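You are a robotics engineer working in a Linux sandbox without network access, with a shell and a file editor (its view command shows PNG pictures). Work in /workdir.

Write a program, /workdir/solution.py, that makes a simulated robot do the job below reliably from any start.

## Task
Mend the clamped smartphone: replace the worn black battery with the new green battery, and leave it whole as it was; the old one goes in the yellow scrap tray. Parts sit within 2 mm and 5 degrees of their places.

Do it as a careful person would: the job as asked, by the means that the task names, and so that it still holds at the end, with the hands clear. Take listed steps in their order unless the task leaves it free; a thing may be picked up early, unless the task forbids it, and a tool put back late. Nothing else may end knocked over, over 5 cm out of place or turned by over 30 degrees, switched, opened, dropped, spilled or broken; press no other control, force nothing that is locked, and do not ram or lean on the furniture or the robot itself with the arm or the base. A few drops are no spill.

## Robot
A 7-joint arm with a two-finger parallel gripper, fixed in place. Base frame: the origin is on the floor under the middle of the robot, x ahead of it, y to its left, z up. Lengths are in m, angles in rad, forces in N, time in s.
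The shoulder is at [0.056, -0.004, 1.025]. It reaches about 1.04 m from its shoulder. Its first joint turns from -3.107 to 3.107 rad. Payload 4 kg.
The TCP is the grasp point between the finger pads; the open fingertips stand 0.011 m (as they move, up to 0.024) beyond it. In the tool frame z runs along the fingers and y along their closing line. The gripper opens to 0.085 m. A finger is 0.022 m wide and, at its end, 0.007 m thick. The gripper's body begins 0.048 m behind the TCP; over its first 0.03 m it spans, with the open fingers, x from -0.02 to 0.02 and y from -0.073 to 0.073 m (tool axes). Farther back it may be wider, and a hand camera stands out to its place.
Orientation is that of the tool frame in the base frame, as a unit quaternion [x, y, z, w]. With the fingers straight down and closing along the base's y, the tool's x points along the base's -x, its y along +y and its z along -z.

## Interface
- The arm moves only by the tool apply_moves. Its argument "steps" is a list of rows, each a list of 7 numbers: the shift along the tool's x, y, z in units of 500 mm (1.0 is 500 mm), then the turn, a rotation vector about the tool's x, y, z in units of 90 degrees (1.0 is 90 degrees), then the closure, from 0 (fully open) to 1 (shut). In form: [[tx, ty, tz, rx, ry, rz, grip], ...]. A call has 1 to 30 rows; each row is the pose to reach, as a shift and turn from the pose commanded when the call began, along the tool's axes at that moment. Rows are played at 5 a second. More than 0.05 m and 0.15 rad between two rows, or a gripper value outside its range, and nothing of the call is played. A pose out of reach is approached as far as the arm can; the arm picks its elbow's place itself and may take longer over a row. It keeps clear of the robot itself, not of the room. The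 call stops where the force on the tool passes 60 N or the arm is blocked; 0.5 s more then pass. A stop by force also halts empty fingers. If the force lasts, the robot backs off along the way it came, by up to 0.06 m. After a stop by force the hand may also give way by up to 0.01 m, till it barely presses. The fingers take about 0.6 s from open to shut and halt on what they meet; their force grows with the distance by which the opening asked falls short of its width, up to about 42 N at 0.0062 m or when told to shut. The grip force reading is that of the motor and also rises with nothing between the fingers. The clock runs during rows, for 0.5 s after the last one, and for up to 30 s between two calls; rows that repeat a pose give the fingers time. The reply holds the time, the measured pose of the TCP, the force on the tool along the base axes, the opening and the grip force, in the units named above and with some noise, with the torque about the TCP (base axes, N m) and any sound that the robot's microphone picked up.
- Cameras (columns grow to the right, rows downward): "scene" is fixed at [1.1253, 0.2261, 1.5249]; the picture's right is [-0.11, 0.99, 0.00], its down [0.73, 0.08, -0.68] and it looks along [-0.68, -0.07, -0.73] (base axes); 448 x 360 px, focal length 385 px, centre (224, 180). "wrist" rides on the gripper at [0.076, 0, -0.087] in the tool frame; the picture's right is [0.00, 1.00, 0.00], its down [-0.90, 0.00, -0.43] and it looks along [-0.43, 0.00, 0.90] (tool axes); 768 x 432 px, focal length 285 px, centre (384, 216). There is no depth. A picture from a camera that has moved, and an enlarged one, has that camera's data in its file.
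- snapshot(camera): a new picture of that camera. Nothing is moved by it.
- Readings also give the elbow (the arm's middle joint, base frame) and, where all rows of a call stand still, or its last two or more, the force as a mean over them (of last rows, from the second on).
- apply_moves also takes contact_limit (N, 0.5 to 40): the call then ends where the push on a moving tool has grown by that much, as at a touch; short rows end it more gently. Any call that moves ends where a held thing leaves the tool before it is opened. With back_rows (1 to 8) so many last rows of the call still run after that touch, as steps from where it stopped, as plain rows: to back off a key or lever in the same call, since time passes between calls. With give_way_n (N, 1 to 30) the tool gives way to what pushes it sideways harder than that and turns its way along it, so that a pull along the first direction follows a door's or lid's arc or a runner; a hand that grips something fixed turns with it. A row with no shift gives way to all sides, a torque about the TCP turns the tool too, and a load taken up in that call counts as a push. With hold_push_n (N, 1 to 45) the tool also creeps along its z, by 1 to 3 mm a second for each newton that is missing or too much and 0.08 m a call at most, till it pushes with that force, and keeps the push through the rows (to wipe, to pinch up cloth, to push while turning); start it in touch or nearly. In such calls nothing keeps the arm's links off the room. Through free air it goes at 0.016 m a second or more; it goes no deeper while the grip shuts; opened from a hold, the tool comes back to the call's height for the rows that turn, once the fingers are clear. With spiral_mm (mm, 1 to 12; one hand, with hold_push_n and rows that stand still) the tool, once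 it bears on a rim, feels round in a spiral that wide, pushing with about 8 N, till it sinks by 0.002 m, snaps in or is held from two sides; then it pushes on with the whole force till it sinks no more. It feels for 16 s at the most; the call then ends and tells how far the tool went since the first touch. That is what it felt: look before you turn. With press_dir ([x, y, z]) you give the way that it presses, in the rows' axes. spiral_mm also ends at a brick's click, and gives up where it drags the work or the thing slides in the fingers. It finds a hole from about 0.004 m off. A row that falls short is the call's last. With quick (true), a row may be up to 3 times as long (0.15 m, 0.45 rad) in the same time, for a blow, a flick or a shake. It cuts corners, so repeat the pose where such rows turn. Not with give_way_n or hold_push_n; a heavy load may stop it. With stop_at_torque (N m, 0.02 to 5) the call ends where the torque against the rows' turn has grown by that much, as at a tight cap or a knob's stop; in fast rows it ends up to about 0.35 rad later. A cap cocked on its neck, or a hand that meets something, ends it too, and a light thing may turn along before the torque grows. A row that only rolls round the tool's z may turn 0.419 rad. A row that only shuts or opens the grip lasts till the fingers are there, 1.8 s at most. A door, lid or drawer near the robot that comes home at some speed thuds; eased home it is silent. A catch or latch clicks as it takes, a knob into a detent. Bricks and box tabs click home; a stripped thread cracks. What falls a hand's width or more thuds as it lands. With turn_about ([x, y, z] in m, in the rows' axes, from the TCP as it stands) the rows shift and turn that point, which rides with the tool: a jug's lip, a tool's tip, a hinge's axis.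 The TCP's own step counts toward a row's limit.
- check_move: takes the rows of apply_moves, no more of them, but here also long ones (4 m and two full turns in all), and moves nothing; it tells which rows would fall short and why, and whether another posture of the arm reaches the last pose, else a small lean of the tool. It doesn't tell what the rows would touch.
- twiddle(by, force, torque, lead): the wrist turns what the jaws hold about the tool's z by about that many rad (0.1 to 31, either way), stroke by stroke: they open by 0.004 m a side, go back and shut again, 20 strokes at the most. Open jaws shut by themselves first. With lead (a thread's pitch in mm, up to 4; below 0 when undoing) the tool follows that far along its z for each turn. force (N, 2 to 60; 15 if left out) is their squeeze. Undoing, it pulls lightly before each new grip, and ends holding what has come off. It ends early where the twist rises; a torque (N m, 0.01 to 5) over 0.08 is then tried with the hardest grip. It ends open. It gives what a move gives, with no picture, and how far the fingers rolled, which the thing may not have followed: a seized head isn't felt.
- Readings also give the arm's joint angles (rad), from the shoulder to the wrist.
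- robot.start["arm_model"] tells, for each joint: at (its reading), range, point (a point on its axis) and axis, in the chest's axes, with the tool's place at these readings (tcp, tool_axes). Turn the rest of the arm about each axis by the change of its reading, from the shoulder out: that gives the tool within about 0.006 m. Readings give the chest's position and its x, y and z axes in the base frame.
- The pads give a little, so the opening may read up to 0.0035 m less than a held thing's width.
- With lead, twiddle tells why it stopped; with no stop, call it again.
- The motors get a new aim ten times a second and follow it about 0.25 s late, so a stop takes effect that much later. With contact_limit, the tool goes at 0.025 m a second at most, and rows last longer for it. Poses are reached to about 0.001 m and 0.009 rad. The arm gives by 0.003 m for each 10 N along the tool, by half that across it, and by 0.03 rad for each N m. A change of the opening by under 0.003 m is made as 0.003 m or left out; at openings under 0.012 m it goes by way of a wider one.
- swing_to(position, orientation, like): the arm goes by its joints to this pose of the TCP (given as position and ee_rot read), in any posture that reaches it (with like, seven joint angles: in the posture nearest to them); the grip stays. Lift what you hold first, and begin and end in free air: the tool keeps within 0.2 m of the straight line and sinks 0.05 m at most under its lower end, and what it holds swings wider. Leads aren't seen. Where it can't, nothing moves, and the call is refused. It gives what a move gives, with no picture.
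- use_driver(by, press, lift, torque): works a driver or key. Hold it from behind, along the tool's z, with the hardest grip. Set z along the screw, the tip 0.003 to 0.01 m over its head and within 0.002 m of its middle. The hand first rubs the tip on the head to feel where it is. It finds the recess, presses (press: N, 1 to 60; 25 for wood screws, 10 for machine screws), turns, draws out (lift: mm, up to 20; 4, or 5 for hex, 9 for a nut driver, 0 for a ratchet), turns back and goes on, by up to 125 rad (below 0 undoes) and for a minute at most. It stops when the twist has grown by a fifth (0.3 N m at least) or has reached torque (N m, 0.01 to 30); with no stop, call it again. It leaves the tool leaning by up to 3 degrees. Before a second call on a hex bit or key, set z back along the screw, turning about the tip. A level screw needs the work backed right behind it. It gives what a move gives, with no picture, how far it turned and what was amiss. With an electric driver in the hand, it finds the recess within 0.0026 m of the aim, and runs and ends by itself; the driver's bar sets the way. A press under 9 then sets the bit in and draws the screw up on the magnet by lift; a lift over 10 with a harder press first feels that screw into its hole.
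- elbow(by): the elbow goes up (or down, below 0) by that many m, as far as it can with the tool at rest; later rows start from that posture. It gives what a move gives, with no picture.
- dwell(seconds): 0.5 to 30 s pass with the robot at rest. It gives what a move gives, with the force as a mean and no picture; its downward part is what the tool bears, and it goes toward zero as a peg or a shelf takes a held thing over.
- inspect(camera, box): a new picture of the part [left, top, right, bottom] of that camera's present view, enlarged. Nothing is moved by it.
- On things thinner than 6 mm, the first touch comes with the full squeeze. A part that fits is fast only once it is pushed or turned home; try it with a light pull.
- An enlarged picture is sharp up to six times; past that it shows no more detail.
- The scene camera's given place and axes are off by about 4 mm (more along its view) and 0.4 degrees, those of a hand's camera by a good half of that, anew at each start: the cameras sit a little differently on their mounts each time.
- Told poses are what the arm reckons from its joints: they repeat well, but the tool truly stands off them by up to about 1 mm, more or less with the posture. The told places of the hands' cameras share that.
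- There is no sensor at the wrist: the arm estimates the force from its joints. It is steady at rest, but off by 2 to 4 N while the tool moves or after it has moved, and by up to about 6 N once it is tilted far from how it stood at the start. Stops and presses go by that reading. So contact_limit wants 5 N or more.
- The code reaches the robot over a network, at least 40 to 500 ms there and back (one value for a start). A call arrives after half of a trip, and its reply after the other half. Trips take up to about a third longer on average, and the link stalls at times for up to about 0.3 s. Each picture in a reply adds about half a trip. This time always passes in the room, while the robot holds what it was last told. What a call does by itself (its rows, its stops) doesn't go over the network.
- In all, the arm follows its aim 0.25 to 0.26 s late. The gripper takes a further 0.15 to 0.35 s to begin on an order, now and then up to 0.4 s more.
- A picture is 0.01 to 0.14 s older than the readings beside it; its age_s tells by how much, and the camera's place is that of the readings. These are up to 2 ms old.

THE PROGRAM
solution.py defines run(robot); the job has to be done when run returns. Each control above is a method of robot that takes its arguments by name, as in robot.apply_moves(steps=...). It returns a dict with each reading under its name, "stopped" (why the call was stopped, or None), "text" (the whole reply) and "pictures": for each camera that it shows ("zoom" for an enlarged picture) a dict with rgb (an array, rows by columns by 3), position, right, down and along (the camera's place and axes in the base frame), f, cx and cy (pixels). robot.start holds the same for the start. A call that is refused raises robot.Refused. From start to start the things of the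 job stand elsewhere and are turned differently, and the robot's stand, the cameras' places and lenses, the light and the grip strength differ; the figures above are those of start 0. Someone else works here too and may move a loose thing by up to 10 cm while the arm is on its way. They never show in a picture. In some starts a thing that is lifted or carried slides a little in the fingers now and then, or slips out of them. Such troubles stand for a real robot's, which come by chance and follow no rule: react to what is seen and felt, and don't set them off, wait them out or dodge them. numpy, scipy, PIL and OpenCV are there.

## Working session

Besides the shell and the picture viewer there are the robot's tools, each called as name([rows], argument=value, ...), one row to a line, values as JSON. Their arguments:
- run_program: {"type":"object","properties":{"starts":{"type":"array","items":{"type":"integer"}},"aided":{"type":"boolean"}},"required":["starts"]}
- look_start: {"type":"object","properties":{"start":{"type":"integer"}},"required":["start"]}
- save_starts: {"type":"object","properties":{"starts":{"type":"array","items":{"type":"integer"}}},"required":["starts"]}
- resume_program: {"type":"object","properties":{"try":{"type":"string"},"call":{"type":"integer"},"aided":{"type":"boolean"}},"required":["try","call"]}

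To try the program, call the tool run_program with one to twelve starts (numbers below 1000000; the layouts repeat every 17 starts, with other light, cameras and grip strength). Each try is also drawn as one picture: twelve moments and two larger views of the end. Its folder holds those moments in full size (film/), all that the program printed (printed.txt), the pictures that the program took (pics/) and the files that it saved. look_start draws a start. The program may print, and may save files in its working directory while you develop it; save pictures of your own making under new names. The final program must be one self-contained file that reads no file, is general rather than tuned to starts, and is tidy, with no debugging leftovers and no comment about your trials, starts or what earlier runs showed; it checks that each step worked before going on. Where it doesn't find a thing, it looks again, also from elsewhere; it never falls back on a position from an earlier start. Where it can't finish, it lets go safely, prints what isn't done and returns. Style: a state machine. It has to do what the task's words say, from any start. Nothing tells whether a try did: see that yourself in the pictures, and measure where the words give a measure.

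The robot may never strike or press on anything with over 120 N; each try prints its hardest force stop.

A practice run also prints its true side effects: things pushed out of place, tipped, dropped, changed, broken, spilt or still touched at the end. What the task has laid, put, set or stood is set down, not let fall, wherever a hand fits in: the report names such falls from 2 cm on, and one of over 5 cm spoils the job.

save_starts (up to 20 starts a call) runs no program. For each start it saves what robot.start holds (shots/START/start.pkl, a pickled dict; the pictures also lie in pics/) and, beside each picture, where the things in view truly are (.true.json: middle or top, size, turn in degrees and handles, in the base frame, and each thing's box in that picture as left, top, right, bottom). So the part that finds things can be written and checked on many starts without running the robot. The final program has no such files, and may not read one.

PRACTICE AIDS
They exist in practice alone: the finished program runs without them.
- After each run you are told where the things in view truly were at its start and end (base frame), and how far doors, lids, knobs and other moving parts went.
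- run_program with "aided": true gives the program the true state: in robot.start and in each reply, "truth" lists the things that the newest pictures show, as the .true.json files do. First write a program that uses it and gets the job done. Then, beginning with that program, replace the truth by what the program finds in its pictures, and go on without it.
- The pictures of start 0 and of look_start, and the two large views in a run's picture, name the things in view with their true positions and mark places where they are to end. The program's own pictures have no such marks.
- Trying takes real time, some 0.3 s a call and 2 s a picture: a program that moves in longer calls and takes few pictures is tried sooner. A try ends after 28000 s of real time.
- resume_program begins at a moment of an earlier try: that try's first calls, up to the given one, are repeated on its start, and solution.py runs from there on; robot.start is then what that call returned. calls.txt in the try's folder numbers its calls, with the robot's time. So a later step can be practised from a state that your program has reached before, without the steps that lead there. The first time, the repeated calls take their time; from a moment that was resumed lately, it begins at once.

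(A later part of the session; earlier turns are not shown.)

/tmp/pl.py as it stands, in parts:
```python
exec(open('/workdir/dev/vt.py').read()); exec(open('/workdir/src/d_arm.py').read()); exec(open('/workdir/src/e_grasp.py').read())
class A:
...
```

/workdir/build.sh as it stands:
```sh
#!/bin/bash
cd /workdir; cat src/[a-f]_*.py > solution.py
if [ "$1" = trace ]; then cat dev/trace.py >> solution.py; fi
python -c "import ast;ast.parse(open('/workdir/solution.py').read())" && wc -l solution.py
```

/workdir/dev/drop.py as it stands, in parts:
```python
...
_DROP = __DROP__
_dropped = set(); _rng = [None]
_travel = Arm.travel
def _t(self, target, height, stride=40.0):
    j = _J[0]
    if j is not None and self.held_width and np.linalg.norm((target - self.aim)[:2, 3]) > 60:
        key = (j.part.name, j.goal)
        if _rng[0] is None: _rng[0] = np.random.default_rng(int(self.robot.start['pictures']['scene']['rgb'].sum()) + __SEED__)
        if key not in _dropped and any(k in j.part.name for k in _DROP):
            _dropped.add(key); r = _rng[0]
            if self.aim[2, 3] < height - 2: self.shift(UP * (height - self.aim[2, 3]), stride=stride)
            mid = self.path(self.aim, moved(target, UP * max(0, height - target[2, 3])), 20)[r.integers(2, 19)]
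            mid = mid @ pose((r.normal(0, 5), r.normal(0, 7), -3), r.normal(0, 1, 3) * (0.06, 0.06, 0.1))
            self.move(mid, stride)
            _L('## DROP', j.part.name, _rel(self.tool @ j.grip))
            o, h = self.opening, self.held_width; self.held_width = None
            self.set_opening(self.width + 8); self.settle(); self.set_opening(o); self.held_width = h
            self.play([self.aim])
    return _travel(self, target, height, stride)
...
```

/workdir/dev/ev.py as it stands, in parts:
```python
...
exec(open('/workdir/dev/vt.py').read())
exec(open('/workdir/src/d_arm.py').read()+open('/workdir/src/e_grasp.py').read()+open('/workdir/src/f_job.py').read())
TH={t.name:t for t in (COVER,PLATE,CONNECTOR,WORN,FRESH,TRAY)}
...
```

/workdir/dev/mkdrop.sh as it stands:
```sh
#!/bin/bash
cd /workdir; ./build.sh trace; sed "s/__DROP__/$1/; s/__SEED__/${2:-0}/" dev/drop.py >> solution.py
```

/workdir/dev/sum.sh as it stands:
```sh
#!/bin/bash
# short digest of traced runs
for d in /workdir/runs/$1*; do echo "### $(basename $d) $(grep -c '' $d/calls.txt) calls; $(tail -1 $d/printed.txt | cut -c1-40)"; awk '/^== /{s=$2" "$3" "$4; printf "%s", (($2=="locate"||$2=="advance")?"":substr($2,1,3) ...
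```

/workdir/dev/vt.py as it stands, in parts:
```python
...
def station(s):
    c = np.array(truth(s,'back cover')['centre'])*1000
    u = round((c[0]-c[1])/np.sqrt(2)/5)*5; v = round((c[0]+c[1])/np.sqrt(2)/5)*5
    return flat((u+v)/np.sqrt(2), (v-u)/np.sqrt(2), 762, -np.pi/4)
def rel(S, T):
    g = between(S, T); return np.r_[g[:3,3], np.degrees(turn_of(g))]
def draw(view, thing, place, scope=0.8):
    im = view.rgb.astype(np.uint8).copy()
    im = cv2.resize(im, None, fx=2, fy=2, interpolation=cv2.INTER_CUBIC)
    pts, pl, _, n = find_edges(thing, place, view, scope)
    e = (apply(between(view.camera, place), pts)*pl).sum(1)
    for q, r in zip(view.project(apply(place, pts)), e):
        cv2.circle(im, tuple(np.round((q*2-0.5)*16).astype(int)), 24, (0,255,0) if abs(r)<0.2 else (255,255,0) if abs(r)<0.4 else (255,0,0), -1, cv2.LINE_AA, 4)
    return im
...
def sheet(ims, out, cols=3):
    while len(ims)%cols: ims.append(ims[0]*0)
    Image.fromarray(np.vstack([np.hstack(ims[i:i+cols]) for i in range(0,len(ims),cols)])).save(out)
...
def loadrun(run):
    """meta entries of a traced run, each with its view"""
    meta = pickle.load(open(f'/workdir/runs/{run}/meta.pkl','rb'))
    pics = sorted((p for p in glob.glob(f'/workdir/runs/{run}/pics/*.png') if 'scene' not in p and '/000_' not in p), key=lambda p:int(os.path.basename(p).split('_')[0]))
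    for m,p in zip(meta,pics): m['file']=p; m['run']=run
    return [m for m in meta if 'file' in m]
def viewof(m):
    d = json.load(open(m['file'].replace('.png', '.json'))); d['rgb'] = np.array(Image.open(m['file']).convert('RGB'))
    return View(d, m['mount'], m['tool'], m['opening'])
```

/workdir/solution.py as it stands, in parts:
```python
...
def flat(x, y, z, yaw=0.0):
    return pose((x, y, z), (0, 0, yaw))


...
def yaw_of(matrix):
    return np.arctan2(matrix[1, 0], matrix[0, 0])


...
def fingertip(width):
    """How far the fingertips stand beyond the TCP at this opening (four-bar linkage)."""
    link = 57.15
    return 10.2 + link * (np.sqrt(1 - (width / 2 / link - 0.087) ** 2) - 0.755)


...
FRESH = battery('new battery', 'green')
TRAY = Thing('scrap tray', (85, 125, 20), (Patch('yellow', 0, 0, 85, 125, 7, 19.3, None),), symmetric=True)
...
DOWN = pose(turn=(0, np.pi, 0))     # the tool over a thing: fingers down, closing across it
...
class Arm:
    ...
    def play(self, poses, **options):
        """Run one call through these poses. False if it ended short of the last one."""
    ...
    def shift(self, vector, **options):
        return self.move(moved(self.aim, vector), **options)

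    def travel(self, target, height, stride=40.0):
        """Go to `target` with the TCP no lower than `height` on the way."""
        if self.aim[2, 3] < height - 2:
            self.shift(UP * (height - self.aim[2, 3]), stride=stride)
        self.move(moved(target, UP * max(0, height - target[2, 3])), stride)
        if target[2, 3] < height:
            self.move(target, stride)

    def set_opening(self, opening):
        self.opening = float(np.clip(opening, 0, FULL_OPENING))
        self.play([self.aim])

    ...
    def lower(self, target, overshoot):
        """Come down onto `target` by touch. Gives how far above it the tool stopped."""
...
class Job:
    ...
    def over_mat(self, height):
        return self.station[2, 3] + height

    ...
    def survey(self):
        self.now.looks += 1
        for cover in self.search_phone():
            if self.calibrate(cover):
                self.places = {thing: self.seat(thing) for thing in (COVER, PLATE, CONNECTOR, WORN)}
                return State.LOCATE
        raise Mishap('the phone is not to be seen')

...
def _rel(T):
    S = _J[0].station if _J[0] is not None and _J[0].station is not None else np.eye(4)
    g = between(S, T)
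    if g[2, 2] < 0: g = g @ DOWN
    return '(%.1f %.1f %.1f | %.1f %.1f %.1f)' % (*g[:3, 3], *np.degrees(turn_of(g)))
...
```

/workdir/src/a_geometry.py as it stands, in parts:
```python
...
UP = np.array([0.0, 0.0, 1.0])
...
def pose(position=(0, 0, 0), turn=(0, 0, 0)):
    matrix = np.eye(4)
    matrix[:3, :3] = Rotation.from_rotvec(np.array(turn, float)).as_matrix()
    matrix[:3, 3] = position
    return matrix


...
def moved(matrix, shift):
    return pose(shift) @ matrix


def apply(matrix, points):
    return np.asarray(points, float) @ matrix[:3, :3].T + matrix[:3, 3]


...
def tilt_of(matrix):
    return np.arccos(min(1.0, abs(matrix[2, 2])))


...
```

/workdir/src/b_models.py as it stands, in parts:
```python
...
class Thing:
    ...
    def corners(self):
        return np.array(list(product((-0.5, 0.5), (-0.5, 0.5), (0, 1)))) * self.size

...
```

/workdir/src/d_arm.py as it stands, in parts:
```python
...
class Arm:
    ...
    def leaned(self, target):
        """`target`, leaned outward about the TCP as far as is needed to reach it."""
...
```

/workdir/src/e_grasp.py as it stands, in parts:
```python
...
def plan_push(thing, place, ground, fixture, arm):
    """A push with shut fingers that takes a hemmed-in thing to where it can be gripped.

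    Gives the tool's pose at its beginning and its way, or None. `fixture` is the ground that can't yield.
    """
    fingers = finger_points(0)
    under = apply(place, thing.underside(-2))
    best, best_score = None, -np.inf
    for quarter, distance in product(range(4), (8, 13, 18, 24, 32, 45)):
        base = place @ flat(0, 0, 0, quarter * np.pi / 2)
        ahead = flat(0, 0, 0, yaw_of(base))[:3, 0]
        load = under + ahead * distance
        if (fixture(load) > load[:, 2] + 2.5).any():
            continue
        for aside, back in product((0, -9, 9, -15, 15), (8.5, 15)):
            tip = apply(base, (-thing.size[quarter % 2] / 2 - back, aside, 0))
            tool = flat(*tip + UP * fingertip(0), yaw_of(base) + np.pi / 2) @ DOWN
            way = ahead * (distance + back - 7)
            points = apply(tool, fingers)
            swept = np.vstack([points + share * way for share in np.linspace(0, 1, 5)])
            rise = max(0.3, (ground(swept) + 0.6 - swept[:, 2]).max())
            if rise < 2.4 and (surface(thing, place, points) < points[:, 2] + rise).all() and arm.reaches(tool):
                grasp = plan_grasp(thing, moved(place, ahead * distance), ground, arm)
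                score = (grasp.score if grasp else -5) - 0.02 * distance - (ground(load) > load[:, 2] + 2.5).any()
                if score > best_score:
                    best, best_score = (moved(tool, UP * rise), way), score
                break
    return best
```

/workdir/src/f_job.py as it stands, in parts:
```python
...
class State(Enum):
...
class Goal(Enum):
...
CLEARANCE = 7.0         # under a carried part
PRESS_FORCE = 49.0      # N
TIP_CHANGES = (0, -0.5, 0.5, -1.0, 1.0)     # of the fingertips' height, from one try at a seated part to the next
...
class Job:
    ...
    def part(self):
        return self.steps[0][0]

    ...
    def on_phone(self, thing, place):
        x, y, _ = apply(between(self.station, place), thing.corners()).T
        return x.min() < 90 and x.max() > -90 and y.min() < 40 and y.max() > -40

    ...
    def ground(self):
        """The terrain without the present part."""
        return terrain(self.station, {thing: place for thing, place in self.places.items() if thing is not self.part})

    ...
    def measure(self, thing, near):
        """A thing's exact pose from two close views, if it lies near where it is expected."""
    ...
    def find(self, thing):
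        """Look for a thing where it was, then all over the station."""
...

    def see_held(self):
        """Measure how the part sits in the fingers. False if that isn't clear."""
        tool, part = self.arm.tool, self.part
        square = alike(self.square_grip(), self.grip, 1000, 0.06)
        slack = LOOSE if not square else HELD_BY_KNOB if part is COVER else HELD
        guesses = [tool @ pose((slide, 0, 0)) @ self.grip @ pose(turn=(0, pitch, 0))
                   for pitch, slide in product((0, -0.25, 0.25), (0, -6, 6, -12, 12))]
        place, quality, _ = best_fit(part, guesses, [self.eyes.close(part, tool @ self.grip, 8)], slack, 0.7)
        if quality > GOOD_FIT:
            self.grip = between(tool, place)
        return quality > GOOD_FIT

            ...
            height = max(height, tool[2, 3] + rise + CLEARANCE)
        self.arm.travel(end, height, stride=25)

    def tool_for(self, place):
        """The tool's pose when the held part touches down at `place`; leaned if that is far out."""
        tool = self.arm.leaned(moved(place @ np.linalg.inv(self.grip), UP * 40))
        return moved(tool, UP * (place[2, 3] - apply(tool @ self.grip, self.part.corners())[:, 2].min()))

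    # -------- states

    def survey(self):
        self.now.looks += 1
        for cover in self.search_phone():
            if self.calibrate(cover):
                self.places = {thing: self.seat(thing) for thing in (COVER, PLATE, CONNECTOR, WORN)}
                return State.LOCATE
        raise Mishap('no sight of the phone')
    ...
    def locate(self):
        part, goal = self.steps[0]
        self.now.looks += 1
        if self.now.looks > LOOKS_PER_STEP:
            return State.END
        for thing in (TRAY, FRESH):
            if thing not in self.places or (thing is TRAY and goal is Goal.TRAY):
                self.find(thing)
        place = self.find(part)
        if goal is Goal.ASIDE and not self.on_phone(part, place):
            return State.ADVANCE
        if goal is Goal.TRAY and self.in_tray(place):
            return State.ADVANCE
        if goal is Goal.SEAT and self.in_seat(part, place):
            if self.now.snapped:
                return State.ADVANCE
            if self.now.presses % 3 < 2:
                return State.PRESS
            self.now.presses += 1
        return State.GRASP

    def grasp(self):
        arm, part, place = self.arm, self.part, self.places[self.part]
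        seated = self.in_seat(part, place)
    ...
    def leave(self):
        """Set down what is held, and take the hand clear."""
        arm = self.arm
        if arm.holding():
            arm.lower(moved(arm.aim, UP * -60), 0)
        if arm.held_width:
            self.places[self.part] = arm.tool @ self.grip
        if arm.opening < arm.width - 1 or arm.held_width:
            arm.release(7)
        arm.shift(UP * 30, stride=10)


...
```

```bash
cd /workdir; python - <<'E'
p='src/e_grasp.py'; s=open(p).read()
s=s.replace('''        for aside, back in product((0, -9, 9, -15, 15), (8.5, 15)):
            tip = apply(base, (-thing.size[quarter % 2] / 2 - back, aside, 0))
''','''        for aside, back in product((0, -0.2, 0.2, -0.35, 0.35), (8.5, 15)):
            tip = apply(base, (-thing.size[quarter % 2] / 2 - back, aside * thing.size[1 - quarter % 2], 0))
''')
open(p,'w').write(s)
p='src/f_job.py'; s=open(p).read()
old=s[s.index('    def tool_for('):s.index('    # -------- states')]
new='''    def tool_for(self, place):
        """The tool's pose when the held part touches down at `place`: not too slanted, but leaned if far out."""
        slanted = place @ np.linalg.inv(self.grip)
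        righting = np.cross(slanted[:3, 2], -UP) * max(0, 1 - MOST_SLANT / max(tilt_of(slanted), 1e-6))
        tool = pose(place[:3, 3], righting) @ moved(slanted, -place[:3, 3])
        tool = self.arm.leaned(moved(tool, UP * 40))
        return moved(tool, UP * (place[2, 3] - apply(tool @ self.grip, self.part.corners())[:, 2].min()))

'''
s=s.replace(old,new)
s=s.replace('''PRESS_FORCE = 49.0 ''','''MOST_SLANT = 0.3        # rad, of the hand when it sets a part down
PRESS_FORCE = 49.0 ''')
old=s[s.index("        place = self.find(part)\n"):s.index("        if goal is Goal.ASIDE and not")]
new='''        place = self.find(part)
'''
s=s.replace('''            self.now.presses += 1
        return State.GRASP
''','''            self.now.presses += 1
        if self.now.looks > 1:
            self.check_neighbours(place)
        return State.GRASP
''')
s=s.replace('''    def see_held(self):''','''    def check_neighbours(self, place):
        """Look again at the loose things round a place; a fallen part may have shifted them."""
        for thing, last in self.places.items():
            near = np.linalg.norm((last - place)[:2, 3]) < (max(thing.size) + max(self.part.size)) / 2 + 20
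            if near and thing is not self.part and not self.on_phone(thing, last):
                seen = self.measure(thing, last)
                self.places[thing] = last if seen is None else seen

    def see_held(self):''')
s=s.replace('''        if arm.held_width:
            self.places[self.part] = arm.tool @ self.grip
''','''        if arm.held_width:
            place = arm.tool @ self.grip
            self.places[self.part] = moved(place, UP * (self.ground()(place[None, :3, 3])[0] - place[2, 3]))
''')
open(p,'w').write(s)
p='dev/drop.py'; s=open(p).read()
s=s.replace("_dropped = set()","_dropped = []").replace("if key not in _dropped and","if _dropped.count(key) < 2 and").replace("_dropped.add(key)","_dropped.append(key)")
open(p,'w').write(s)
E
python /tmp/pl.py short; dev/mkdrop.sh "('battery',)" 1
```

```text
s0 off [-0.    1.88 21.19] roll -5.7 yaw 0 open 51.75 score 3.67 0.7s
s1 off [18.32  0.   22.83] roll 0.0 yaw 0 open 51.75 score 3.85 0.5s
s4 off [ 0.   -0.97 21.86] roll 2.9 yaw -0 open 51.75 score 4.25 0.5s
s5 off [ 0.   -1.84 20.88] roll 5.7 yaw -0 open 51.75 score 3.98 0.7s
s6 off [-22.26   0.    22.09] roll 0.0 yaw 7 open 54.719646551486626 score 3.37 0.7s
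s8 off [-22.26   0.    22.34] roll -0.0 yaw -0 open 51.75 score 3.73 0.1s
s9 PUSH (array([193.38,  -6.13,  24.59]), array([-14.07,  -3.51,  -0.  ])) 2.3s
s10 off [-0.    0.   23.15] roll 0.0 yaw -0 open 51.75 score 4.29 0.5s
s11 off [-22.26  -0.    22.44] roll 0.0 yaw 0 open 51.75 score 3.73 0.1s
s12 off [ 0.    0.   22.34] roll 0.0 yaw 0 open 51.75 score 4.40 0.5s
s15 off [ 0.  -0.  22.8] roll 0.0 yaw 0 open 51.75 score 4.40 0.5s
s14 off [ 0.    0.   22.34] roll 0.0 yaw 0 open 51.75 score 4.40 0.1s
k1 PUSH None 0.8s
k2 PUSH (array([115.44, -24.4 ,  25.59]), array([ 9.47, -0.76, -0.  ])) 4.8s
k3 PUSH (array([120.5 , -29.8 ,  24.59]), array([25.5,  0. ,  0. ])) 4.3s
k4 off [ 0.    0.   23.69] roll 0.0 yaw 0 open 47.25 score 3.31 0.1s
k5 PUSH (array([133.5 , -21.  ,  24.59]), array([19.5,  0. ,  0. ])) 4.2s
k6 off [-24.65   0.    22.09] roll -0.0 yaw -14 open 58.424732739248995 score 2.75 0.6s
1277 solution.py
```

run_program(starts=[9,0,1,5,6,14], aided=true)

```text
start 9: the program ran to its end; ended at 773 s after 535 calls; force stops 0; side effects: none; picture: runs/025_start9/film.png
truly, at the start (base frame, m): new green battery middle [0.55, 0.254, 0.764], turned -31.0 degrees; phone back cover middle [0.456, 0.371, 0.797], turned -45.0 degrees; yellow scrap tray top [0.632, 0.178, 0.766], turned -48.0 degrees; scrap tray middle [0.632, 0.178, 0.772], turned -48.0 degrees; white phone middle [0.456, 0.612, 0.764], turned 45.0 degrees; tester charge key middle [0.692, 0.536, 0.786], slid to -0.0 (shut 0.0, open 0.001); battery tester switch middle [0.719, 0.507, 0.786], turned to -14.0 degrees (shut -14.0, open 14.0)
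truly, at the end (base frame, m): phone back cover middle [0.456, 0.371, 0.797], turned -45.0 degrees; worn black battery middle [0.634, 0.18, 0.768], turned -42.0 degrees; yellow scrap tray top [0.632, 0.178, 0.766], turned -48.0 degrees; scrap tray middle [0.632, 0.178, 0.772], turned -48.0 degrees; phone leaflet middle [0.798, 0.018, 0.829], turned -46.0 degrees; screen cloth middle [0.92, 0.21, 0.761], its own corners [[0.812, 0.208, 0.761], [0.919, 0.106, 0.761], [1.023, 0.21, 0.761], [0.916, 0.312, 0.761]], 100% lying open; battery tester switch middle [0.719, 0.507, 0.786], turned to -14.0 degrees (shut -14.0, open 14.0); tester charge key middle [0.692, 0.536, 0.786], slid to -0.0 (shut 0.0, open 0.001); water bottle middle [1.008, 0.096, 0.846], turned -45.0 degrees; UV lamp drawer middle [0.909, 0.464, 0.78], slid to 0.0 (shut 0.0, open 0.165); UV curing lamp middle [0.933, 0.488, 0.812], turned -45.0 degrees
truly, parts that move: tester charge key slides from 0 (shut) to 1 (open) mm: -0 at the start, -0 to -0 on the way, -0 at the end; battery tester switch turns from -14 (shut) to 14 (open) degrees: -14 at the start, -14 to -14 on the way, -14 at the end; warming plate switch turns from -14 (shut) to 14 (open) degrees: -14 at the start, -14 to -14 on the way, -14 at the end; warming plate dial turns from 0 (shut) to 180 (open) degrees: 0 at the start, 0 to 0 on the way, 0 at the end; tester contact lid turns from 0 (shut) to 105 (open) degrees: -0 at the start, -0 to -0 on the way, -0 at the end; UV lamp drawer slides from 0 (shut) to 165 (open) mm: 0 at the start, 0 to 0 on the way, 0 at the end; UV lamp start key slides from 0 (shut) to 1 (open) mm: -0 at the start, -0 to -0 on the way, -0 at the end
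worn battery: it slipped out of the fingers
worn battery: it slipped out of the fingers
new battery: it slipped out of the fingers
new battery: it slipped out of the fingers
Done: the new battery is in, the phone is whole, the worn battery is in the scrap tray.

start 0: the program ran to its end; ended at 590 s after 463 calls; force stops 0; side effects: none; picture: runs/025_start0/film.png
truly, at the start (base frame, m): new green battery middle [0.533, 0.32, 0.771], turned -47.0 degrees; phone back cover middle [0.421, 0.407, 0.797], turned -45.0 degrees; yellow scrap tray top [0.594, 0.211, 0.766], turned -45.0 degrees; scrap tray middle [0.594, 0.211, 0.772], turned -45.0 degrees; phone leaflet middle [0.767, 0.063, 0.829], turned -45.0 degrees
truly, at the end (base frame, m): new green battery middle [0.533, 0.321, 0.771], turned -47.0 degrees; battery connector middle [0.334, 0.492, 0.764], turned -45.0 degrees; charging coil plate middle [0.211, 0.567, 0.77], turned -135.0 degrees; phone back cover middle [0.287, 0.527, 0.773], turned -135.0 degrees; worn black battery middle [0.537, 0.267, 0.768], turned -42.0 degrees; yellow scrap tray top [0.594, 0.211, 0.766], turned -45.0 degrees; scrap tray middle [0.594, 0.211, 0.772], turned -45.0 degrees; battery tester switch middle [0.684, 0.542, 0.786], turned to -14.0 degrees (shut -14.0, open 14.0); tester charge key middle [0.657, 0.571, 0.786], slid to -0.0 (shut 0.0, open 0.001); UV lamp start key middle [0.873, 0.397, 0.842], slid to -0.0 (shut 0.0, open 0.001); phone leaflet middle [0.767, 0.063, 0.829], turned -45.0 degrees; white phone middle [0.421, 0.647, 0.764], turned 45.0 degrees; screen cloth middle [0.884, 0.245, 0.761], its own corners [[0.777, 0.243, 0.761], [0.884, 0.141, 0.761], [0.988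, 0.245, 0.761], [0.881, 0.347, 0.761]], 100% lying open; tester contact lid middle [0.729, 0.665, 0.834], turned to -0.0 degrees (shut 0.0, open 105.0); battery tester middle [0.718, 0.654, 0.799], turned -45.0 degrees; UV lamp drawer middle [0.874, 0.499, 0.78], slid to 0.0 (shut 0.0, open 0.165)
truly, parts that move: tester charge key slides from 0 (shut) to 1 (open) mm: -0 at the start, -0 to -0 on the way, -0 at the end; battery tester switch turns from -14 (shut) to 14 (open) degrees: -14 at the start, -14 to -14 on the way, -14 at the end; tester contact lid turns from 0 (shut) to 105 (open) degrees: -0 at the start, -0 to -0 on the way, -0 at the end; warming plate switch turns from -14 (shut) to 14 (open) degrees: -14 at the start, -14 to -14 on the way, -14 at the end; warming plate dial turns from 0 (shut) to 180 (open) degrees: 0 at the start, 0 to 0 on the way, 0 at the end; UV lamp drawer slides from 0 (shut) to 165 (open) mm: 0 at the start, 0 to 0 on the way, 0 at the end; UV lamp start key slides from 0 (shut) to 1 (open) mm: -0 at the start, -0 to -0 on the way, -0 at the end
worn battery: it slipped out of the fingers
worn battery: the fingers find no room round it
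worn battery: the fingers find no room round it
worn battery: the fingers find no room round it
worn battery: the fingers find no room round it
worn battery: the fingers find no room round it
worn battery: the fingers find no room round it
worn battery: the fingers find no room round it
worn battery: the fingers find no room round it
worn battery: the fingers find no room round it
Not done: the worn battery is not put in the scrap tray.
Not done: the new battery is not pressed home in the phone.
Not done: the connector is not pressed home in the phone.
Not done: the coil plate is not pressed home in the phone.
Not done: the back cover is not pressed home in the phone.

start 1: the program ran to its end; ended at 793 s after 521 calls; force stops 0; side effects: none; picture: runs/025_start1/film.png
truly, at the start (base frame, m): new green battery middle [0.596, 0.279, 0.768], turned -59.0 degrees; phone back cover middle [0.491, 0.407, 0.797], turned -45.0 degrees; yellow scrap tray top [0.682, 0.221, 0.766], turned -48.0 degrees
truly, at the end (base frame, m): phone back cover middle [0.491, 0.407, 0.797], turned -45.0 degrees; worn black battery middle [0.682, 0.222, 0.768], turned -48.0 degrees; yellow scrap tray top [0.682, 0.221, 0.766], turned -48.0 degrees; scrap tray middle [0.682, 0.221, 0.772], turned -48.0 degrees; phone leaflet middle [0.833, 0.063, 0.829], turned -46.0 degrees; screen cloth middle [0.955, 0.245, 0.761], its own corners [[0.847, 0.243, 0.761], [0.954, 0.141, 0.761], [1.058, 0.246, 0.761], [0.952, 0.347, 0.761]], 100% lying open; battery tester switch middle [0.754, 0.543, 0.786], turned to -14.0 degrees (shut -14.0, open 14.0); water bottle cap middle [1.043, 0.131, 0.927], turned -45.0 degrees; tester charge key middle [0.727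, 0.571, 0.786], slid to -0.0 (shut 0.0, open 0.001); water bottle middle [1.043, 0.131, 0.846], turned -45.0 degrees; UV lamp drawer middle [0.944, 0.499, 0.78], slid to 0.0 (shut 0.0, open 0.165); UV curing lamp middle [0.969, 0.524, 0.812], turned -45.0 degrees
truly, parts that move: tester charge key slides from 0 (shut) to 1 (open) mm: -0 at the start, -0 to -0 on the way, -0 at the end; battery tester switch turns from -14 (shut) to 14 (open) degrees: -14 at the start, -14 to -14 on the way, -14 at the end; warming plate switch turns from -14 (shut) to 14 (open) degrees: -14 at the start, -14 to -14 on the way, -14 at the end; tester contact lid turns from 0 (shut) to 105 (open) degrees: -0 at the start, -0 to -0 on the way, -0 at the end; UV lamp drawer slides from 0 (shut) to 165 (open) mm: 0 at the start, 0 to 0 on the way, 0 at the end; UV lamp start key slides from 0 (shut) to 1 (open) mm: -0 at the start, -0 to -0 on the way, -0 at the end
worn battery: it slipped out of the fingers
new battery: it slipped out of the fingers
new battery: it slipped out of the fingers
Done: the new battery is in, the phone is whole, the worn battery is in the scrap tray.

start 5: the program ran to its end; ended at 890 s after 602 calls; force stops 0; side effects: none; picture: runs/025_start5/film.png
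truly, at the start (base frame, m): new green battery middle [0.563, 0.28, 0.77], turned -46.0 degrees; phone back cover middle [0.491, 0.407, 0.797], turned -45.0 degrees; yellow scrap tray top [0.667, 0.201, 0.766], turned -46.0 degrees
truly, at the end (base frame, m): phone back cover middle [0.491, 0.407, 0.797], turned -45.0 degrees; worn black battery middle [0.667, 0.202, 0.768], turned -46.0 degrees; yellow scrap tray top [0.667, 0.201, 0.766], turned -46.0 degrees; scrap tray middle [0.667, 0.201, 0.772], turned -46.0 degrees; phone leaflet middle [0.838, 0.063, 0.829], turned -45.0 degrees; screen cloth middle [0.955, 0.245, 0.761], its own corners [[0.847, 0.243, 0.761], [0.954, 0.141, 0.761], [1.058, 0.246, 0.761], [0.952, 0.347, 0.761]], 100% lying open; water bottle middle [1.043, 0.131, 0.846], turned -45.0 degrees; UV lamp drawer middle [0.944, 0.499, 0.78], slid to 0.0 (shut 0.0, open 0.165)
truly, parts that move: battery tester switch turns from -14 (shut) to 14 (open) degrees: -14 at the start, -14 to -14 on the way, -14 at the end; tester charge key slides from 0 (shut) to 1 (open) mm: -0 at the start, -0 to -0 on the way, -0 at the end; tester contact lid turns from 0 (shut) to 105 (open) degrees: -0 at the start, -0 to -0 on the way, -0 at the end; UV lamp drawer slides from 0 (shut) to 165 (open) mm: 0 at the start, 0 to 0 on the way, 0 at the end; UV lamp start key slides from 0 (shut) to 1 (open) mm: -0 at the start, -0 to -0 on the way, -0 at the end
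worn battery: it slipped out of the fingers
worn battery: it slipped out of the fingers
new battery: it slipped out of the fingers
new battery: it slipped out of the fingers
new battery: it slipped out of the fingers
Done: the new battery is in, the phone is whole, the worn battery is in the scrap tray.

start 6: the program ran to its end; ended at 808 s after 536 calls; force stops 0; side effects: none; picture: runs/025_start6/film.png
truly, at the start (base frame, m): new green battery middle [0.654, 0.299, 0.764], turned -58.0 degrees; phone back cover middle [0.562, 0.407, 0.797], turned -45.0 degrees; yellow scrap tray top [0.738, 0.2, 0.766], turned -46.0 degrees
truly, at the end (base frame, m): phone back cover middle [0.562, 0.407, 0.797], turned -45.0 degrees; worn black battery middle [0.738, 0.2, 0.768], turned -46.0 degrees; yellow scrap tray top [0.738, 0.2, 0.766], turned -46.0 degrees; scrap tray middle [0.738, 0.2, 0.772], turned -46.0 degrees; phone leaflet middle [0.909, 0.063, 0.829], turned -45.0 degrees; screen cloth middle [1.026, 0.245, 0.761], its own corners [[0.918, 0.243, 0.761], [1.025, 0.141, 0.761], [1.129, 0.246, 0.761], [1.022, 0.347, 0.761]], 100% lying open; water bottle middle [1.114, 0.131, 0.846], turned -45.0 degrees; UV lamp drawer middle [1.015, 0.499, 0.78], slid to 0.0 (shut 0.0, open 0.165)
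truly, parts that move: battery tester switch turns from -14 (shut) to 14 (open) degrees: -14 at the start, -14 to -14 on the way, -14 at the end; tester charge key slides from 0 (shut) to 1 (open) mm: -0 at the start, -0 to -0 on the way, -0 at the end; UV lamp drawer slides from 0 (shut) to 165 (open) mm: 0 at the start, 0 to 0 on the way, 0 at the end; UV lamp start key slides from 0 (shut) to 1 (open) mm: -0 at the start, -0 to -0 on the way, -0 at the end
worn battery: it slipped out of the fingers
new battery: it slipped out of the fingers
new battery: it slipped out of the fingers
Done: the new battery is in, the phone is whole, the worn battery is in the scrap tray.

start 14: the program ran to its end; ended at 659 s after 542 calls; force stops 0; side effects: none; picture: runs/025_start14/film.png
truly, at the start (base frame, m): new green battery middle [0.583, 0.237, 0.771], turned -49.0 degrees; phone back cover middle [0.527, 0.371, 0.797], turned -45.0 degrees; yellow scrap tray top [0.714, 0.175, 0.766], turned -49.0 degrees; white phone middle [0.527, 0.612, 0.764], turned 45.0 degrees
truly, at the end (base frame, m): phone back cover middle [0.527, 0.371, 0.797], turned -45.0 degrees; worn black battery middle [0.714, 0.176, 0.768], turned -49.0 degrees; yellow scrap tray top [0.714, 0.175, 0.766], turned -49.0 degrees; scrap tray middle [0.714, 0.175, 0.772], turned -49.0 degrees; phone leaflet middle [0.87, 0.027, 0.829], turned -43.0 degrees; screen cloth middle [0.99, 0.21, 0.761], its own corners [[0.883, 0.208, 0.761], [0.99, 0.106, 0.761], [1.094, 0.21, 0.761], [0.987, 0.312, 0.761]], 100% lying open; water bottle cap middle [1.078, 0.096, 0.927], turned -45.0 degrees; water bottle middle [1.078, 0.096, 0.846], turned -45.0 degrees; UV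 lamp drawer middle [0.98, 0.464, 0.78], slid to 0.0 (shut 0.0, open 0.165); UV curing lamp middle [1.004, 0.488, 0.812], turned -45.0 degrees
truly, parts that move: tester charge key slides from 0 (shut) to 1 (open) mm: -0 at the start, -0 to -0 on the way, -0 at the end; battery tester switch turns from -14 (shut) to 14 (open) degrees: -14 at the start, -14 to -14 on the way, -14 at the end; warming plate switch turns from -14 (shut) to 14 (open) degrees: -14 at the start, -14 to -14 on the way, -14 at the end; warming plate dial turns from 0 (shut) to 180 (open) degrees: 0 at the start, 0 to 0 on the way, 0 at the end; tester contact lid turns from 0 (shut) to 105 (open) degrees: -0 at the start, -0 to -0 on the way, -0 at the end; UV lamp drawer slides from 0 (shut) to 165 (open) mm: 0 at the start, 0 to 0 on the way, 0 at the end; UV lamp start key slides from 0 (shut) to 1 (open) mm: -0 at the start, -0 to -0 on the way, -0 at the end; bit case lid turns from 0 (shut) to 120 (open) degrees: -0 at the start, -0 to -0 on the way, -0 at the end
worn battery: it slipped out of the fingers
new battery: it slipped out of the fingers
new battery: the fingers did not close on it
new battery: it slipped out of the fingers
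Done: the new battery is in, the phone is whole, the worn battery is in the scrap tray.
```

```bash
cd /workdir; dev/sum.sh 025; grep -A200 "DROP worn" runs/025_start0/trace.txt | grep "DROP\|TRUE\|measured\|plan\|push" | head -12
```

```text
### 025_start0 463 calls; Not done: the back cover is not pressed 
surbc ASIDE grawb lifwb laywb DROP [it slipped out of the fingers] recwb grawb nudwb grawb nudwb grawb nudwb [the fingers find no room round it] recwb grawb nudwb [the fingers find no room round it] recwb grawb nudwb [the fingers find no room round it] recwb grawb nudwb [the fingers find no room round it] recwb grawb nudwb [the fingers find no room round it] recwb grawb nudwb [the fingers find no room round it] recwb grawb nudwb [the fingers find no room round it] recwb grawb nudwb [the fingers find no room round it] recwb grawb nudwb [the fingers find no room round it] recwb 
### 025_start1 521 calls; Done: the new battery is in, the phone i
surbc ASIDE grawb lifwb laywb DROP [it slipped out of the fingers] recwb grawb lifwb laywb granb lifnb laynb granb lifnb insnb DROP [it slipped out of the fingers] recnb granb lifnb laynb DROP [it slipped out of the fingers] recnb granb lifnb laynb granb lifnb insnb prenb CLOSE 
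### 025_start14 542 calls; Done: the new battery is in, the phone i
surbc ASIDE grawb lifwb laywb DROP [it slipped out of the fingers] recwb grawb lifwb laywb granb lifnb insnb DROP [it slipped out of the fingers] recnb granb [the fingers did not close on it] recnb granb lifnb laynb granb lifnb insnb DROP [it slipped out of the fingers] recnb granb lifnb laynb granb lifnb insnb prenb CLOSE 
### 025_start5 602 calls; Done: the new battery is in, the phone i
surbc ASIDE grawb lifwb laywb DROP [it slipped out of the fingers] recwb grawb lifwb laywb DROP [it slipped out of the fingers] recwb grawb lifwb laywb granb lifnb laynb granb lifnb insnb DROP [it slipped out of the fingers] recnb granb lifnb insnb DROP [it slipped out of the fingers] recnb granb lifnb laynb granb lifnb insnb [it slipped out of the fingers] recnb granb lifnb insnb prenb CLOSE 
### 025_start6 536 calls; Done: the new battery is in, the phone i
surbc ASIDE grawb lifwb laywb DROP [it slipped out of the fingers] recwb {miss worn} grawb lifwb laywb granb lifnb {unseen} laynb granb lifnb insnb DROP [it slipped out of the fingers] recnb granb lifnb laynb DROP [it slipped out of the fingers] recnb granb lifnb laynb granb lifnb insnb prenb CLOSE 
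### 025_start9 535 calls; Done: the new battery is in, the phone i
surbc ASIDE grawb lifwb laywb DROP [it slipped out of the fingers] recwb grawb lifwb laywb DROP [it slipped out of the fingers] recwb granb nudnb granb lifnb laynb granb lifnb insnb DROP [it slipped out of the fingers] recnb granb lifnb laynb DROP [it slipped out of the fingers] recnb granb lifnb laynb granb lifnb insnb prenb CLOSE 
## DROP worn battery (187.2 -4.4 44.1 | 3.0 1.6 -11.1)
      TRUE new green battery (140.4 18.1 0.1 | 0.0 0.0 -2.2) tilt 17
      TRUE worn black battery (181.3 -10.3 0.1 | 0.0 0.0 -0.2) tilt 13
  measured scrap tray (260.5 -16.6 -0.1 | -0.0 0.0 -0.4)
  measured worn battery (181.1 -9.8 4.9 | 12.9 0.2 0.5)
  measured scrap tray (260.4 -16.5 -0.1 | -0.0 0.0 -0.4)
  measured new battery (140.4 18.9 6.8 | 16.7 0.3 -2.1)
  plan None 5.5s
  plan None 5.2s
  plan None 5.5s
  push ('(195.2 26.4 37.4 | 0.0 -0.0 0.4)', array([  0.1, -16. ,   0. ]))
      TRUE worn black battery (181.3 -13.1 0.1 | 0.0 0.0 1.8) tilt 12
```

```bash
cd /workdir; grep -A400 "DROP worn" runs/025_start0/trace.txt | grep "DROP\|TRUE\|measured w\|measured n\|push" | head -18; cat > /tmp/show.py <<'E'
exec(open('/workdir/dev/ev.py').read().split("if __name__")[0])
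run=sys.argv[1]; calls=[int(c) for c in sys.argv[2:]]
ms=loadrun(run); ims=[]
for c in calls:
    m=min((m for m in ms if m['call']>=c),key=lambda m:m['call']); v=viewof(m)
    print(m['call'],m.get('kind'),m.get('thing'),None if m.get('place') is None else rel(m['station'],m['place']).round(1))
    im=draw(v,TH[m['thing']],m['place']) if m.get('place') is not None else v.rgb.astype(np.uint8)
    ims.append(cv2.resize(im,(768,432),interpolation=cv2.INTER_AREA))
sheet(ims,'/tmp/a.png',2)
E
grep "== grasp worn" runs/025_start0/trace.txt | head -5
```

```text
## DROP worn battery (187.2 -4.4 44.1 | 3.0 1.6 -11.1)
      TRUE new green battery (140.4 18.1 0.1 | 0.0 0.0 -2.2) tilt 17
      TRUE worn black battery (181.3 -10.3 0.1 | 0.0 0.0 -0.2) tilt 13
  measured worn battery (181.1 -9.8 4.9 | 12.9 0.2 0.5)
  measured new battery (140.4 18.9 6.8 | 16.7 0.3 -2.1)
  push ('(195.2 26.4 37.4 | 0.0 -0.0 0.4)', array([  0.1, -16. ,   0. ]))
      TRUE worn black battery (181.3 -13.1 0.1 | 0.0 0.0 1.8) tilt 12
  measured worn battery (181.4 -12.5 4.3 | 11.6 0.3 1.9)
  measured new battery (140.5 18.8 6.7 | 16.8 0.4 -2.1)
  push ('(194.6 24.2 36.1 | 0.0 -0.0 1.9)', array([  0.5, -16. ,   0. ]))
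      TRUE worn black battery (181.3 -17.4 0.1 | 0.0 0.0 2.8) tilt 10
  measured worn battery (181.1 -16.7 3.9 | 10.0 0.5 3.5)
  measured new battery (140.3 18.9 6.8 | 16.7 0.3 -2.1)
  push None
  measured worn battery (181.4 -16.6 3.8 | 10.2 0.4 3.5)
  measured new battery (140.5 18.9 6.7 | 16.6 0.3 -2.1)
  push None
  measured worn battery (181.2 -16.7 3.7 | 10.1 0.4 3.5)
== grasp worn battery t=181.2 call=150
== grasp worn battery t=230.2 call=199
== grasp worn battery t=283.5 call=230
== grasp worn battery t=331.3 call=261
== grasp worn battery t=363.6 call=286
```

```bash
cd /workdir; python /tmp/show.py 025_start0 190 254; sed -n '/call=199/,/call=230/p' runs/025_start0/trace.txt | grep "mv\|lower\|==" | head -14 | cut -c1-190
```

```text
192 measure scrap tray [260.4 -16.5  -0.1  -0.    0.   -0.4]
254 measure scrap tray [260.5 -16.5  -0.2  -0.    0.   -0.4]
== grasp worn battery t=230.2 call=199
== nudge worn battery t=230.2 call=199
    mv (195.3 26.7 80.2 | -0.1 -0.1 0.4) e [0.1 0.2 0.1] F [-1 -1 -2] w 0.0 gf 33
    mv (194.9 26.7 67.9 | -0.1 -0.1 0.4) e [-0.3  0.3  0.4] F [-2  0 -1] w 0.0 gf 33
    mv (195.0 26.7 67.8 | -0.1 -0.1 0.4) e [-0.1  0.3  0.3] F [-2  0 -1] w 0.0 gf 33
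    mv (195.3 26.8 37.6 | -0.1 -0.1 0.4) e [0.2 0.4 0.1] F [-2  1 -2] w 0.0 gf 33
  lowered gap 0.15
    mv (195.5 10.4 38.0 | -0.1 -0.1 0.2) e [0.3 0.  0.5] F [-1  1 -1] w 0.0 gf 33
    mv (195.1 12.3 67.8 | -0.0 -0.3 0.4) e [-0.2  0.2  0.2] F [-3  1  0] w 0.0 gf 33
== locate worn battery t=260.5 call=205
    mv (194.7 12.1 95.4 | -0.0 -0.3 0.2) e [-0.5  0.   0.4] F [-2  0  0] w 0.0 gf 33
    mv (260.8 -66.3 95.3 | 0.4 -0.1 -0.0) e [0.3 0.1 0.2] F [0 0 0] w 85.1 gf 0
    mv (260.0 -15.9 94.5 | 0.0 -0.0 -0.2) e [-0.3  0.4 -0.4] F [ 0 -1 -2] w 85.1 gf 0
    mv (180.7 -60.5 95.6 | 0.1 -0.2 -0.0) e [-0.3 -0.5  0.4] F [-2  0 -1] w 85.1 gf 0
```

View /tmp/a.png

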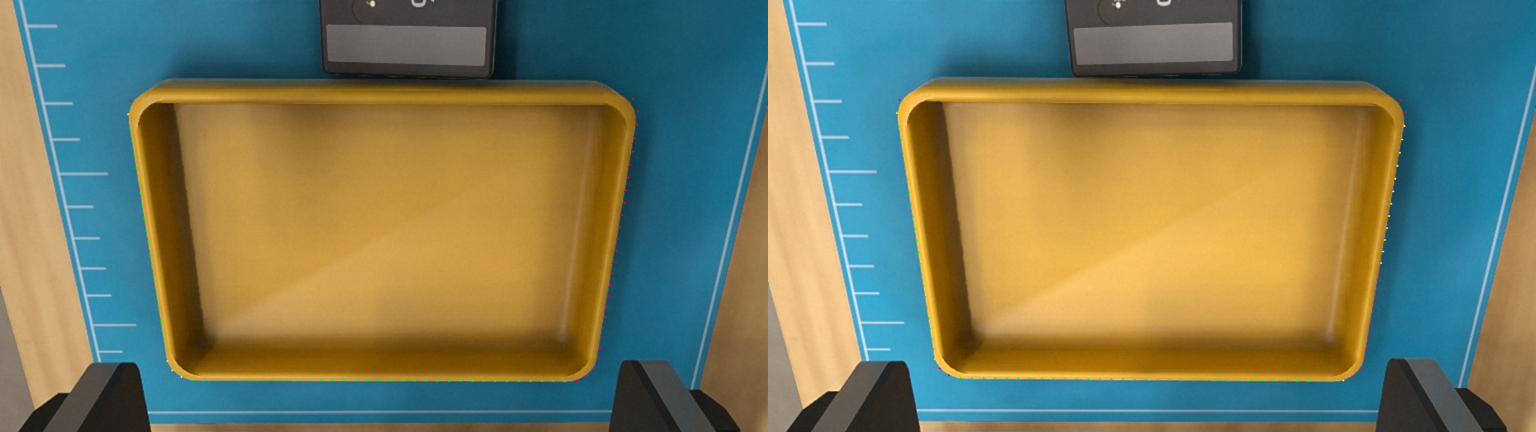

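```bash
cd /workdir; ./build.sh trace; cat >> solution.py <<'E'

def run(robot):
    job = Job(robot); _J[0] = job; job.survey(); arm = job.arm
    job.steps = [(FRESH, Goal.SEAT)]
    job.find(TRAY)
    for force, way in ((8, (-12, 0, 0)), (5, (12, 0, 0)), (12, (0, 6, 0)), (8, (-8, -6, 0)), (8, (16, 0, 0))):
        place = job.find(FRESH)
        top = flat(*apply(place, (0, 0, 4.4)) + UP * fingertip(0), yaw_of(place)) @ DOWN
        arm.opening = 0
        arm.travel(moved(top, UP * 15), job.over_mat(80)); arm.set_opening(0)
        gap = arm.lower(top, 6)
        w = job.station[:3, :3] @ way
        start = arm.aim
        arm.play([start] * 3 + [moved(start, w * k / 6) for k in range(1, 7)] + [moved(start, w)], hold_push_n=force)
        print(arm.reply['text'][:300])
        arm.aim = arm.tool
        arm.shift(UP * 25, stride=10)
        new = job.find(FRESH)
        print(force, way, 'gap', round(gap, 1), _rel(place), '->', _rel(new))
E
```

```text
1277 solution.py
```

run_program(starts=[9,12])

```text
start 9: the program ran to its end; ended at 180 s after 127 calls; force stops 0; side effects: none; picture: runs/026_start9/film.png
truly, at the start (base frame, m): new green battery middle [0.55, 0.254, 0.764], turned -31.0 degrees; phone back cover middle [0.456, 0.371, 0.797], turned -45.0 degrees; yellow scrap tray top [0.632, 0.178, 0.766], turned -48.0 degrees; scrap tray middle [0.632, 0.178, 0.772], turned -48.0 degrees; white phone middle [0.456, 0.612, 0.764], turned 45.0 degrees; tester charge key middle [0.692, 0.536, 0.786], slid to -0.0 (shut 0.0, open 0.001); battery tester switch middle [0.719, 0.507, 0.786], turned to -14.0 degrees (shut -14.0, open 14.0)
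truly, at the end (base frame, m): new green battery middle [0.55, 0.254, 0.764], turned -31.0 degrees; phone back cover middle [0.456, 0.371, 0.797], turned -45.0 degrees; yellow scrap tray top [0.632, 0.178, 0.766], turned -48.0 degrees; scrap tray middle [0.632, 0.178, 0.772], turned -48.0 degrees; battery tester switch middle [0.719, 0.507, 0.786], turned to -14.0 degrees (shut -14.0, open 14.0); tester charge key middle [0.692, 0.536, 0.786], slid to -0.0 (shut 0.0, open 0.001); phone leaflet middle [0.798, 0.018, 0.829], turned -46.0 degrees; screen cloth middle [0.92, 0.21, 0.761], its own corners [[0.812, 0.208, 0.761], [0.919, 0.106, 0.761], [1.023, 0.21, 0.761], [0.916, 0.312, 0.761]], 100% lying open; UV lamp drawer middle [0.909, 0.464, 0.78], slid to 0.0 (shut 0.0, open 0.165); battery tester middle [0.753, 0.619, 0.799], turned -45.0 degrees
truly, parts that move: tester charge key slides from 0 (shut) to 1 (open) mm: -0 at the start, -0 to -0 on the way, -0 at the end; battery tester switch turns from -14 (shut) to 14 (open) degrees: -14 at the start, -14 to -14 on the way, -14 at the end; warming plate switch turns from -14 (shut) to 14 (open) degrees: -14 at the start, -14 to -14 on the way, -14 at the end; warming plate dial turns from 0 (shut) to 180 (open) degrees: 0 at the start, 0 to 0 on the way, 0 at the end; tester contact lid turns from 0 (shut) to 105 (open) degrees: -0 at the start, -0 to -0 on the way, -0 at the end; UV lamp drawer slides from 0 (shut) to 165 (open) mm: 0 at the start, 0 to 0 on the way, 0 at the end; UV lamp start key slides from 0 (shut) to 1 (open) mm: -0 at the start, -0 to -0 on the way, -0 at the end
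time_s: 67.4
position: [0.5446, 0.26, 0.7914]
ee_rot: [0.268, 0.963, 0.001, 0.003]
contact_force: [2.9, -5.0, 7.2]
wrist_torque: [0.36, 0.1, 0.25]
width: 0.0
gripper_force: 27.8
joint angles: [0.447, 0.838, -0.08, 1.452, 0.084, 0.85, 2.044]
elbow: [0.3442, 0.1299, 1.307]
joints allow a turn about th
8 (-12, 0, 0) gap 0.4 (150.1 -16.5 -0.2 | 0.0 0.0 13.9) -> (149.9 -16.3 -0.3 | -0.0 0.1 13.9)
time_s: 93.2
position: [0.5549, 0.2471, 0.7915]
ee_rot: [0.271, 0.963, 0.001, -0.002]
contact_force: [-3.4, 2.4, 5.9]
wrist_torque: [-0.49, 0.01, 0.04]
width: 0.0
gripper_force: 28.3
joint angles: [0.407, 0.848, -0.094, 1.429, 0.089, 0.871, 2.066]
elbow: [0.352, 0.12, 1.3031]
joints allow a turn abo
5 (12, 0, 0) gap 0.5 (150.2 -16.4 -0.2 | -0.0 0.1 13.9) -> (150.0 -16.3 -0.2 | -0.0 0.0 13.9)
time_s: 119.0
position: [0.5539, 0.2556, 0.7912]
ee_rot: [0.271, 0.962, -0.003, -0.001]
contact_force: [-5.4, -5.7, 11.6]
wrist_torque: [0.09, -0.08, 0.13]
width: 0.0
gripper_force: 27.8
joint angles: [0.419, 0.857, -0.105, 1.412, 0.106, 0.883, 2.035]
elbow: [0.3522, 0.124, 1.301]
joints allow a tur
12 (0, 6, 0) gap 0.4 (149.9 -16.6 -0.2 | 0.0 0.1 13.9) -> (150.0 -16.4 -0.2 | 0.0 0.0 13.9)
time_s: 144.1
position: [0.5435, 0.2553, 0.7913]
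ee_rot: [0.269, 0.963, 0.004, 0.003]
contact_force: [4.4, -1.1, 6.1]
wrist_torque: [0.18, 0.14, -0.18]
width: 0.0
gripper_force: 30.2
joint angles: [0.405, 0.833, -0.134, 1.471, 0.131, 0.836, 2.016]
elbow: [0.3478, 0.1172, 1.308]
joints allow a turn a
8 (-8, -6, 0) gap 0.6 (150.0 -16.3 -0.2 | 0.1 0.0 13.9) -> (150.1 -16.5 -0.2 | 0.0 0.1 13.9)
time_s: 170.3
position: [0.5579, 0.2449, 0.7913]
ee_rot: [0.267, 0.964, 0.001, -0.003]
contact_force: [-4.0, 2.7, 6.6]
wrist_torque: [-0.23, -0.02, 0.02]
width: 0.0
gripper_force: 28.4
joint angles: [0.363, 0.859, -0.162, 1.417, 0.154, 0.881, 2.033]
elbow: [0.3592, 0.1081, 1.301]
joints allow a turn
8 (16, 0, 0) gap 0.5 (149.9 -16.5 -0.3 | -0.0 0.1 13.9) -> (150.0 -16.5 -0.2 | -0.0 0.1 13.9)

start 12: the program ran to its end; ended at 167 s after 129 calls; force stops 0; side effects: none; picture: runs/026_start12/film.png
truly, at the start (base frame, m): new green battery middle [0.649, 0.259, 0.769], turned -63.0 degrees; phone back cover middle [0.527, 0.371, 0.797], turned -45.0 degrees; yellow scrap tray top [0.704, 0.162, 0.766], turned -44.0 degrees; scrap tray middle [0.704, 0.162, 0.772], turned -44.0 degrees
truly, at the end (base frame, m): new green battery middle [0.648, 0.259, 0.769], turned -63.0 degrees; phone back cover middle [0.527, 0.371, 0.797], turned -45.0 degrees; yellow scrap tray top [0.704, 0.162, 0.766], turned -44.0 degrees; scrap tray middle [0.704, 0.162, 0.772], turned -44.0 degrees; phone leaflet middle [0.873, 0.028, 0.829], turned -45.0 degrees; screen cloth middle [0.99, 0.21, 0.761], its own corners [[0.883, 0.208, 0.761], [0.99, 0.106, 0.761], [1.094, 0.21, 0.761], [0.987, 0.312, 0.761]], 100% lying open; UV lamp drawer middle [0.98, 0.464, 0.78], slid to 0.0 (shut 0.0, open 0.165);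 UV curing lamp middle [1.004, 0.488, 0.812], turned -45.0 degrees
truly, parts that move: tester charge key slides from 0 (shut) to 1 (open) mm: -0 at the start, -0 to -0 on the way, -0 at the end; warming plate switch turns from -14 (shut) to 14 (open) degrees: -14 at the start, -14 to -14 on the way, -14 at the end; warming plate dial turns from 0 (shut) to 180 (open) degrees: 0 at the start, 0 to 0 on the way, 0 at the end; battery tester switch turns from -14 (shut) to 14 (open) degrees: -14 at the start, -14 to -14 on the way, -14 at the end; UV lamp drawer slides from 0 (shut) to 165 (open) mm: 0 at the start, 0 to 0 on the way, 0 at the end; UV lamp start key slides from 0 (shut) to 1 (open) mm: -0 at the start, -0 to -0 on the way, -0 at the end
time_s: 62.6
position: [0.645, 0.2632, 0.7975]
ee_rot: [0.523, 0.852, 0.001, 0.004]
contact_force: [1.5, -7.3, 8.7]
wrist_torque: [0.42, 0.01, -0.01]
width: 0.0
gripper_force: 31.9
joint angles: [0.195, 1.094, -0.588, 0.998, 0.569, 1.183, 1.316]
elbow: [0.426, 0.0661, 1.2209]
joints allow a turn abo
8 (-12, 0, 0) gap 2.2 (165.9 7.8 4.6 | 8.4 1.1 -18.0) -> (165.8 7.7 4.5 | 8.4 1.2 -17.9)
time_s: 87.4
position: [0.6524, 0.2542, 0.7974]
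ee_rot: [0.52, 0.854, -0.001, -0.006]
contact_force: [-0.7, 0.5, 4.7]
wrist_torque: [0.11, 0.09, 0.05]
width: 0.0
gripper_force: 28.3
joint angles: [0.178, 1.114, -0.595, 0.955, 0.555, 1.216, 1.363]
elbow: [0.4311, 0.06, 1.2141]
joints allow a turn abo
5 (12, 0, 0) gap 1.8 (165.5 7.7 4.7 | 8.6 1.4 -17.9) -> (165.8 7.7 4.7 | 8.3 1.2 -17.9)
time_s: 111.4
position: [0.6515, 0.2605, 0.7977]
ee_rot: [0.52, 0.854, -0.003, 0.0]
contact_force: [-8.1, -6.2, 13.3]
wrist_torque: [0.15, 0.05, 0.02]
width: 0.0
gripper_force: 32.0
joint angles: [0.195, 1.115, -0.59, 0.946, 0.562, 1.222, 1.349]
elbow: [0.43, 0.067, 1.2131]
joints allow a turn about
12 (0, 6, 0) gap 2.0 (165.9 7.3 4.6 | 8.4 1.3 -17.9) -> (165.8 7.6 4.4 | 8.4 1.2 -17.9)
time_s: 136.0
position: [0.6437, 0.2616, 0.7971]
ee_rot: [0.524, 0.852, 0.007, 0.004]
contact_force: [1.6, -1.5, 7.5]
wrist_torque: [0.09, -0.08, -0.05]
width: 0.0
gripper_force: 32.2
joint angles: [0.185, 1.086, -0.59, 1.023, 0.564, 1.161, 1.314]
elbow: [0.425, 0.0619, 1.2239]
joints allow a turn a
8 (-8, -6, 0) gap 2.4 (165.8 7.6 4.6 | 8.4 1.2 -17.9) -> (165.6 6.8 4.6 | 8.4 1.3 -17.8)
time_s: 159.3
position: [0.6553, 0.2506, 0.7971]
ee_rot: [0.518, 0.855, 0.0, -0.007]
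contact_force: [-4.4, 2.5, 8.5]
wrist_torque: [-0.08, -0.1, 0.07]
width: 0.0
gripper_force: 28.7
joint angles: [0.171, 1.119, -0.6, 0.946, 0.559, 1.222, 1.377]
elbow: [0.4319, 0.0579, 1.212]
joints allow a turn abou
8 (16, 0, 0) gap 1.7 (165.8 7.0 4.5 | 8.2 1.1 -17.9) -> (165.8 6.7 4.3 | 8.3 1.1 -17.8)
```

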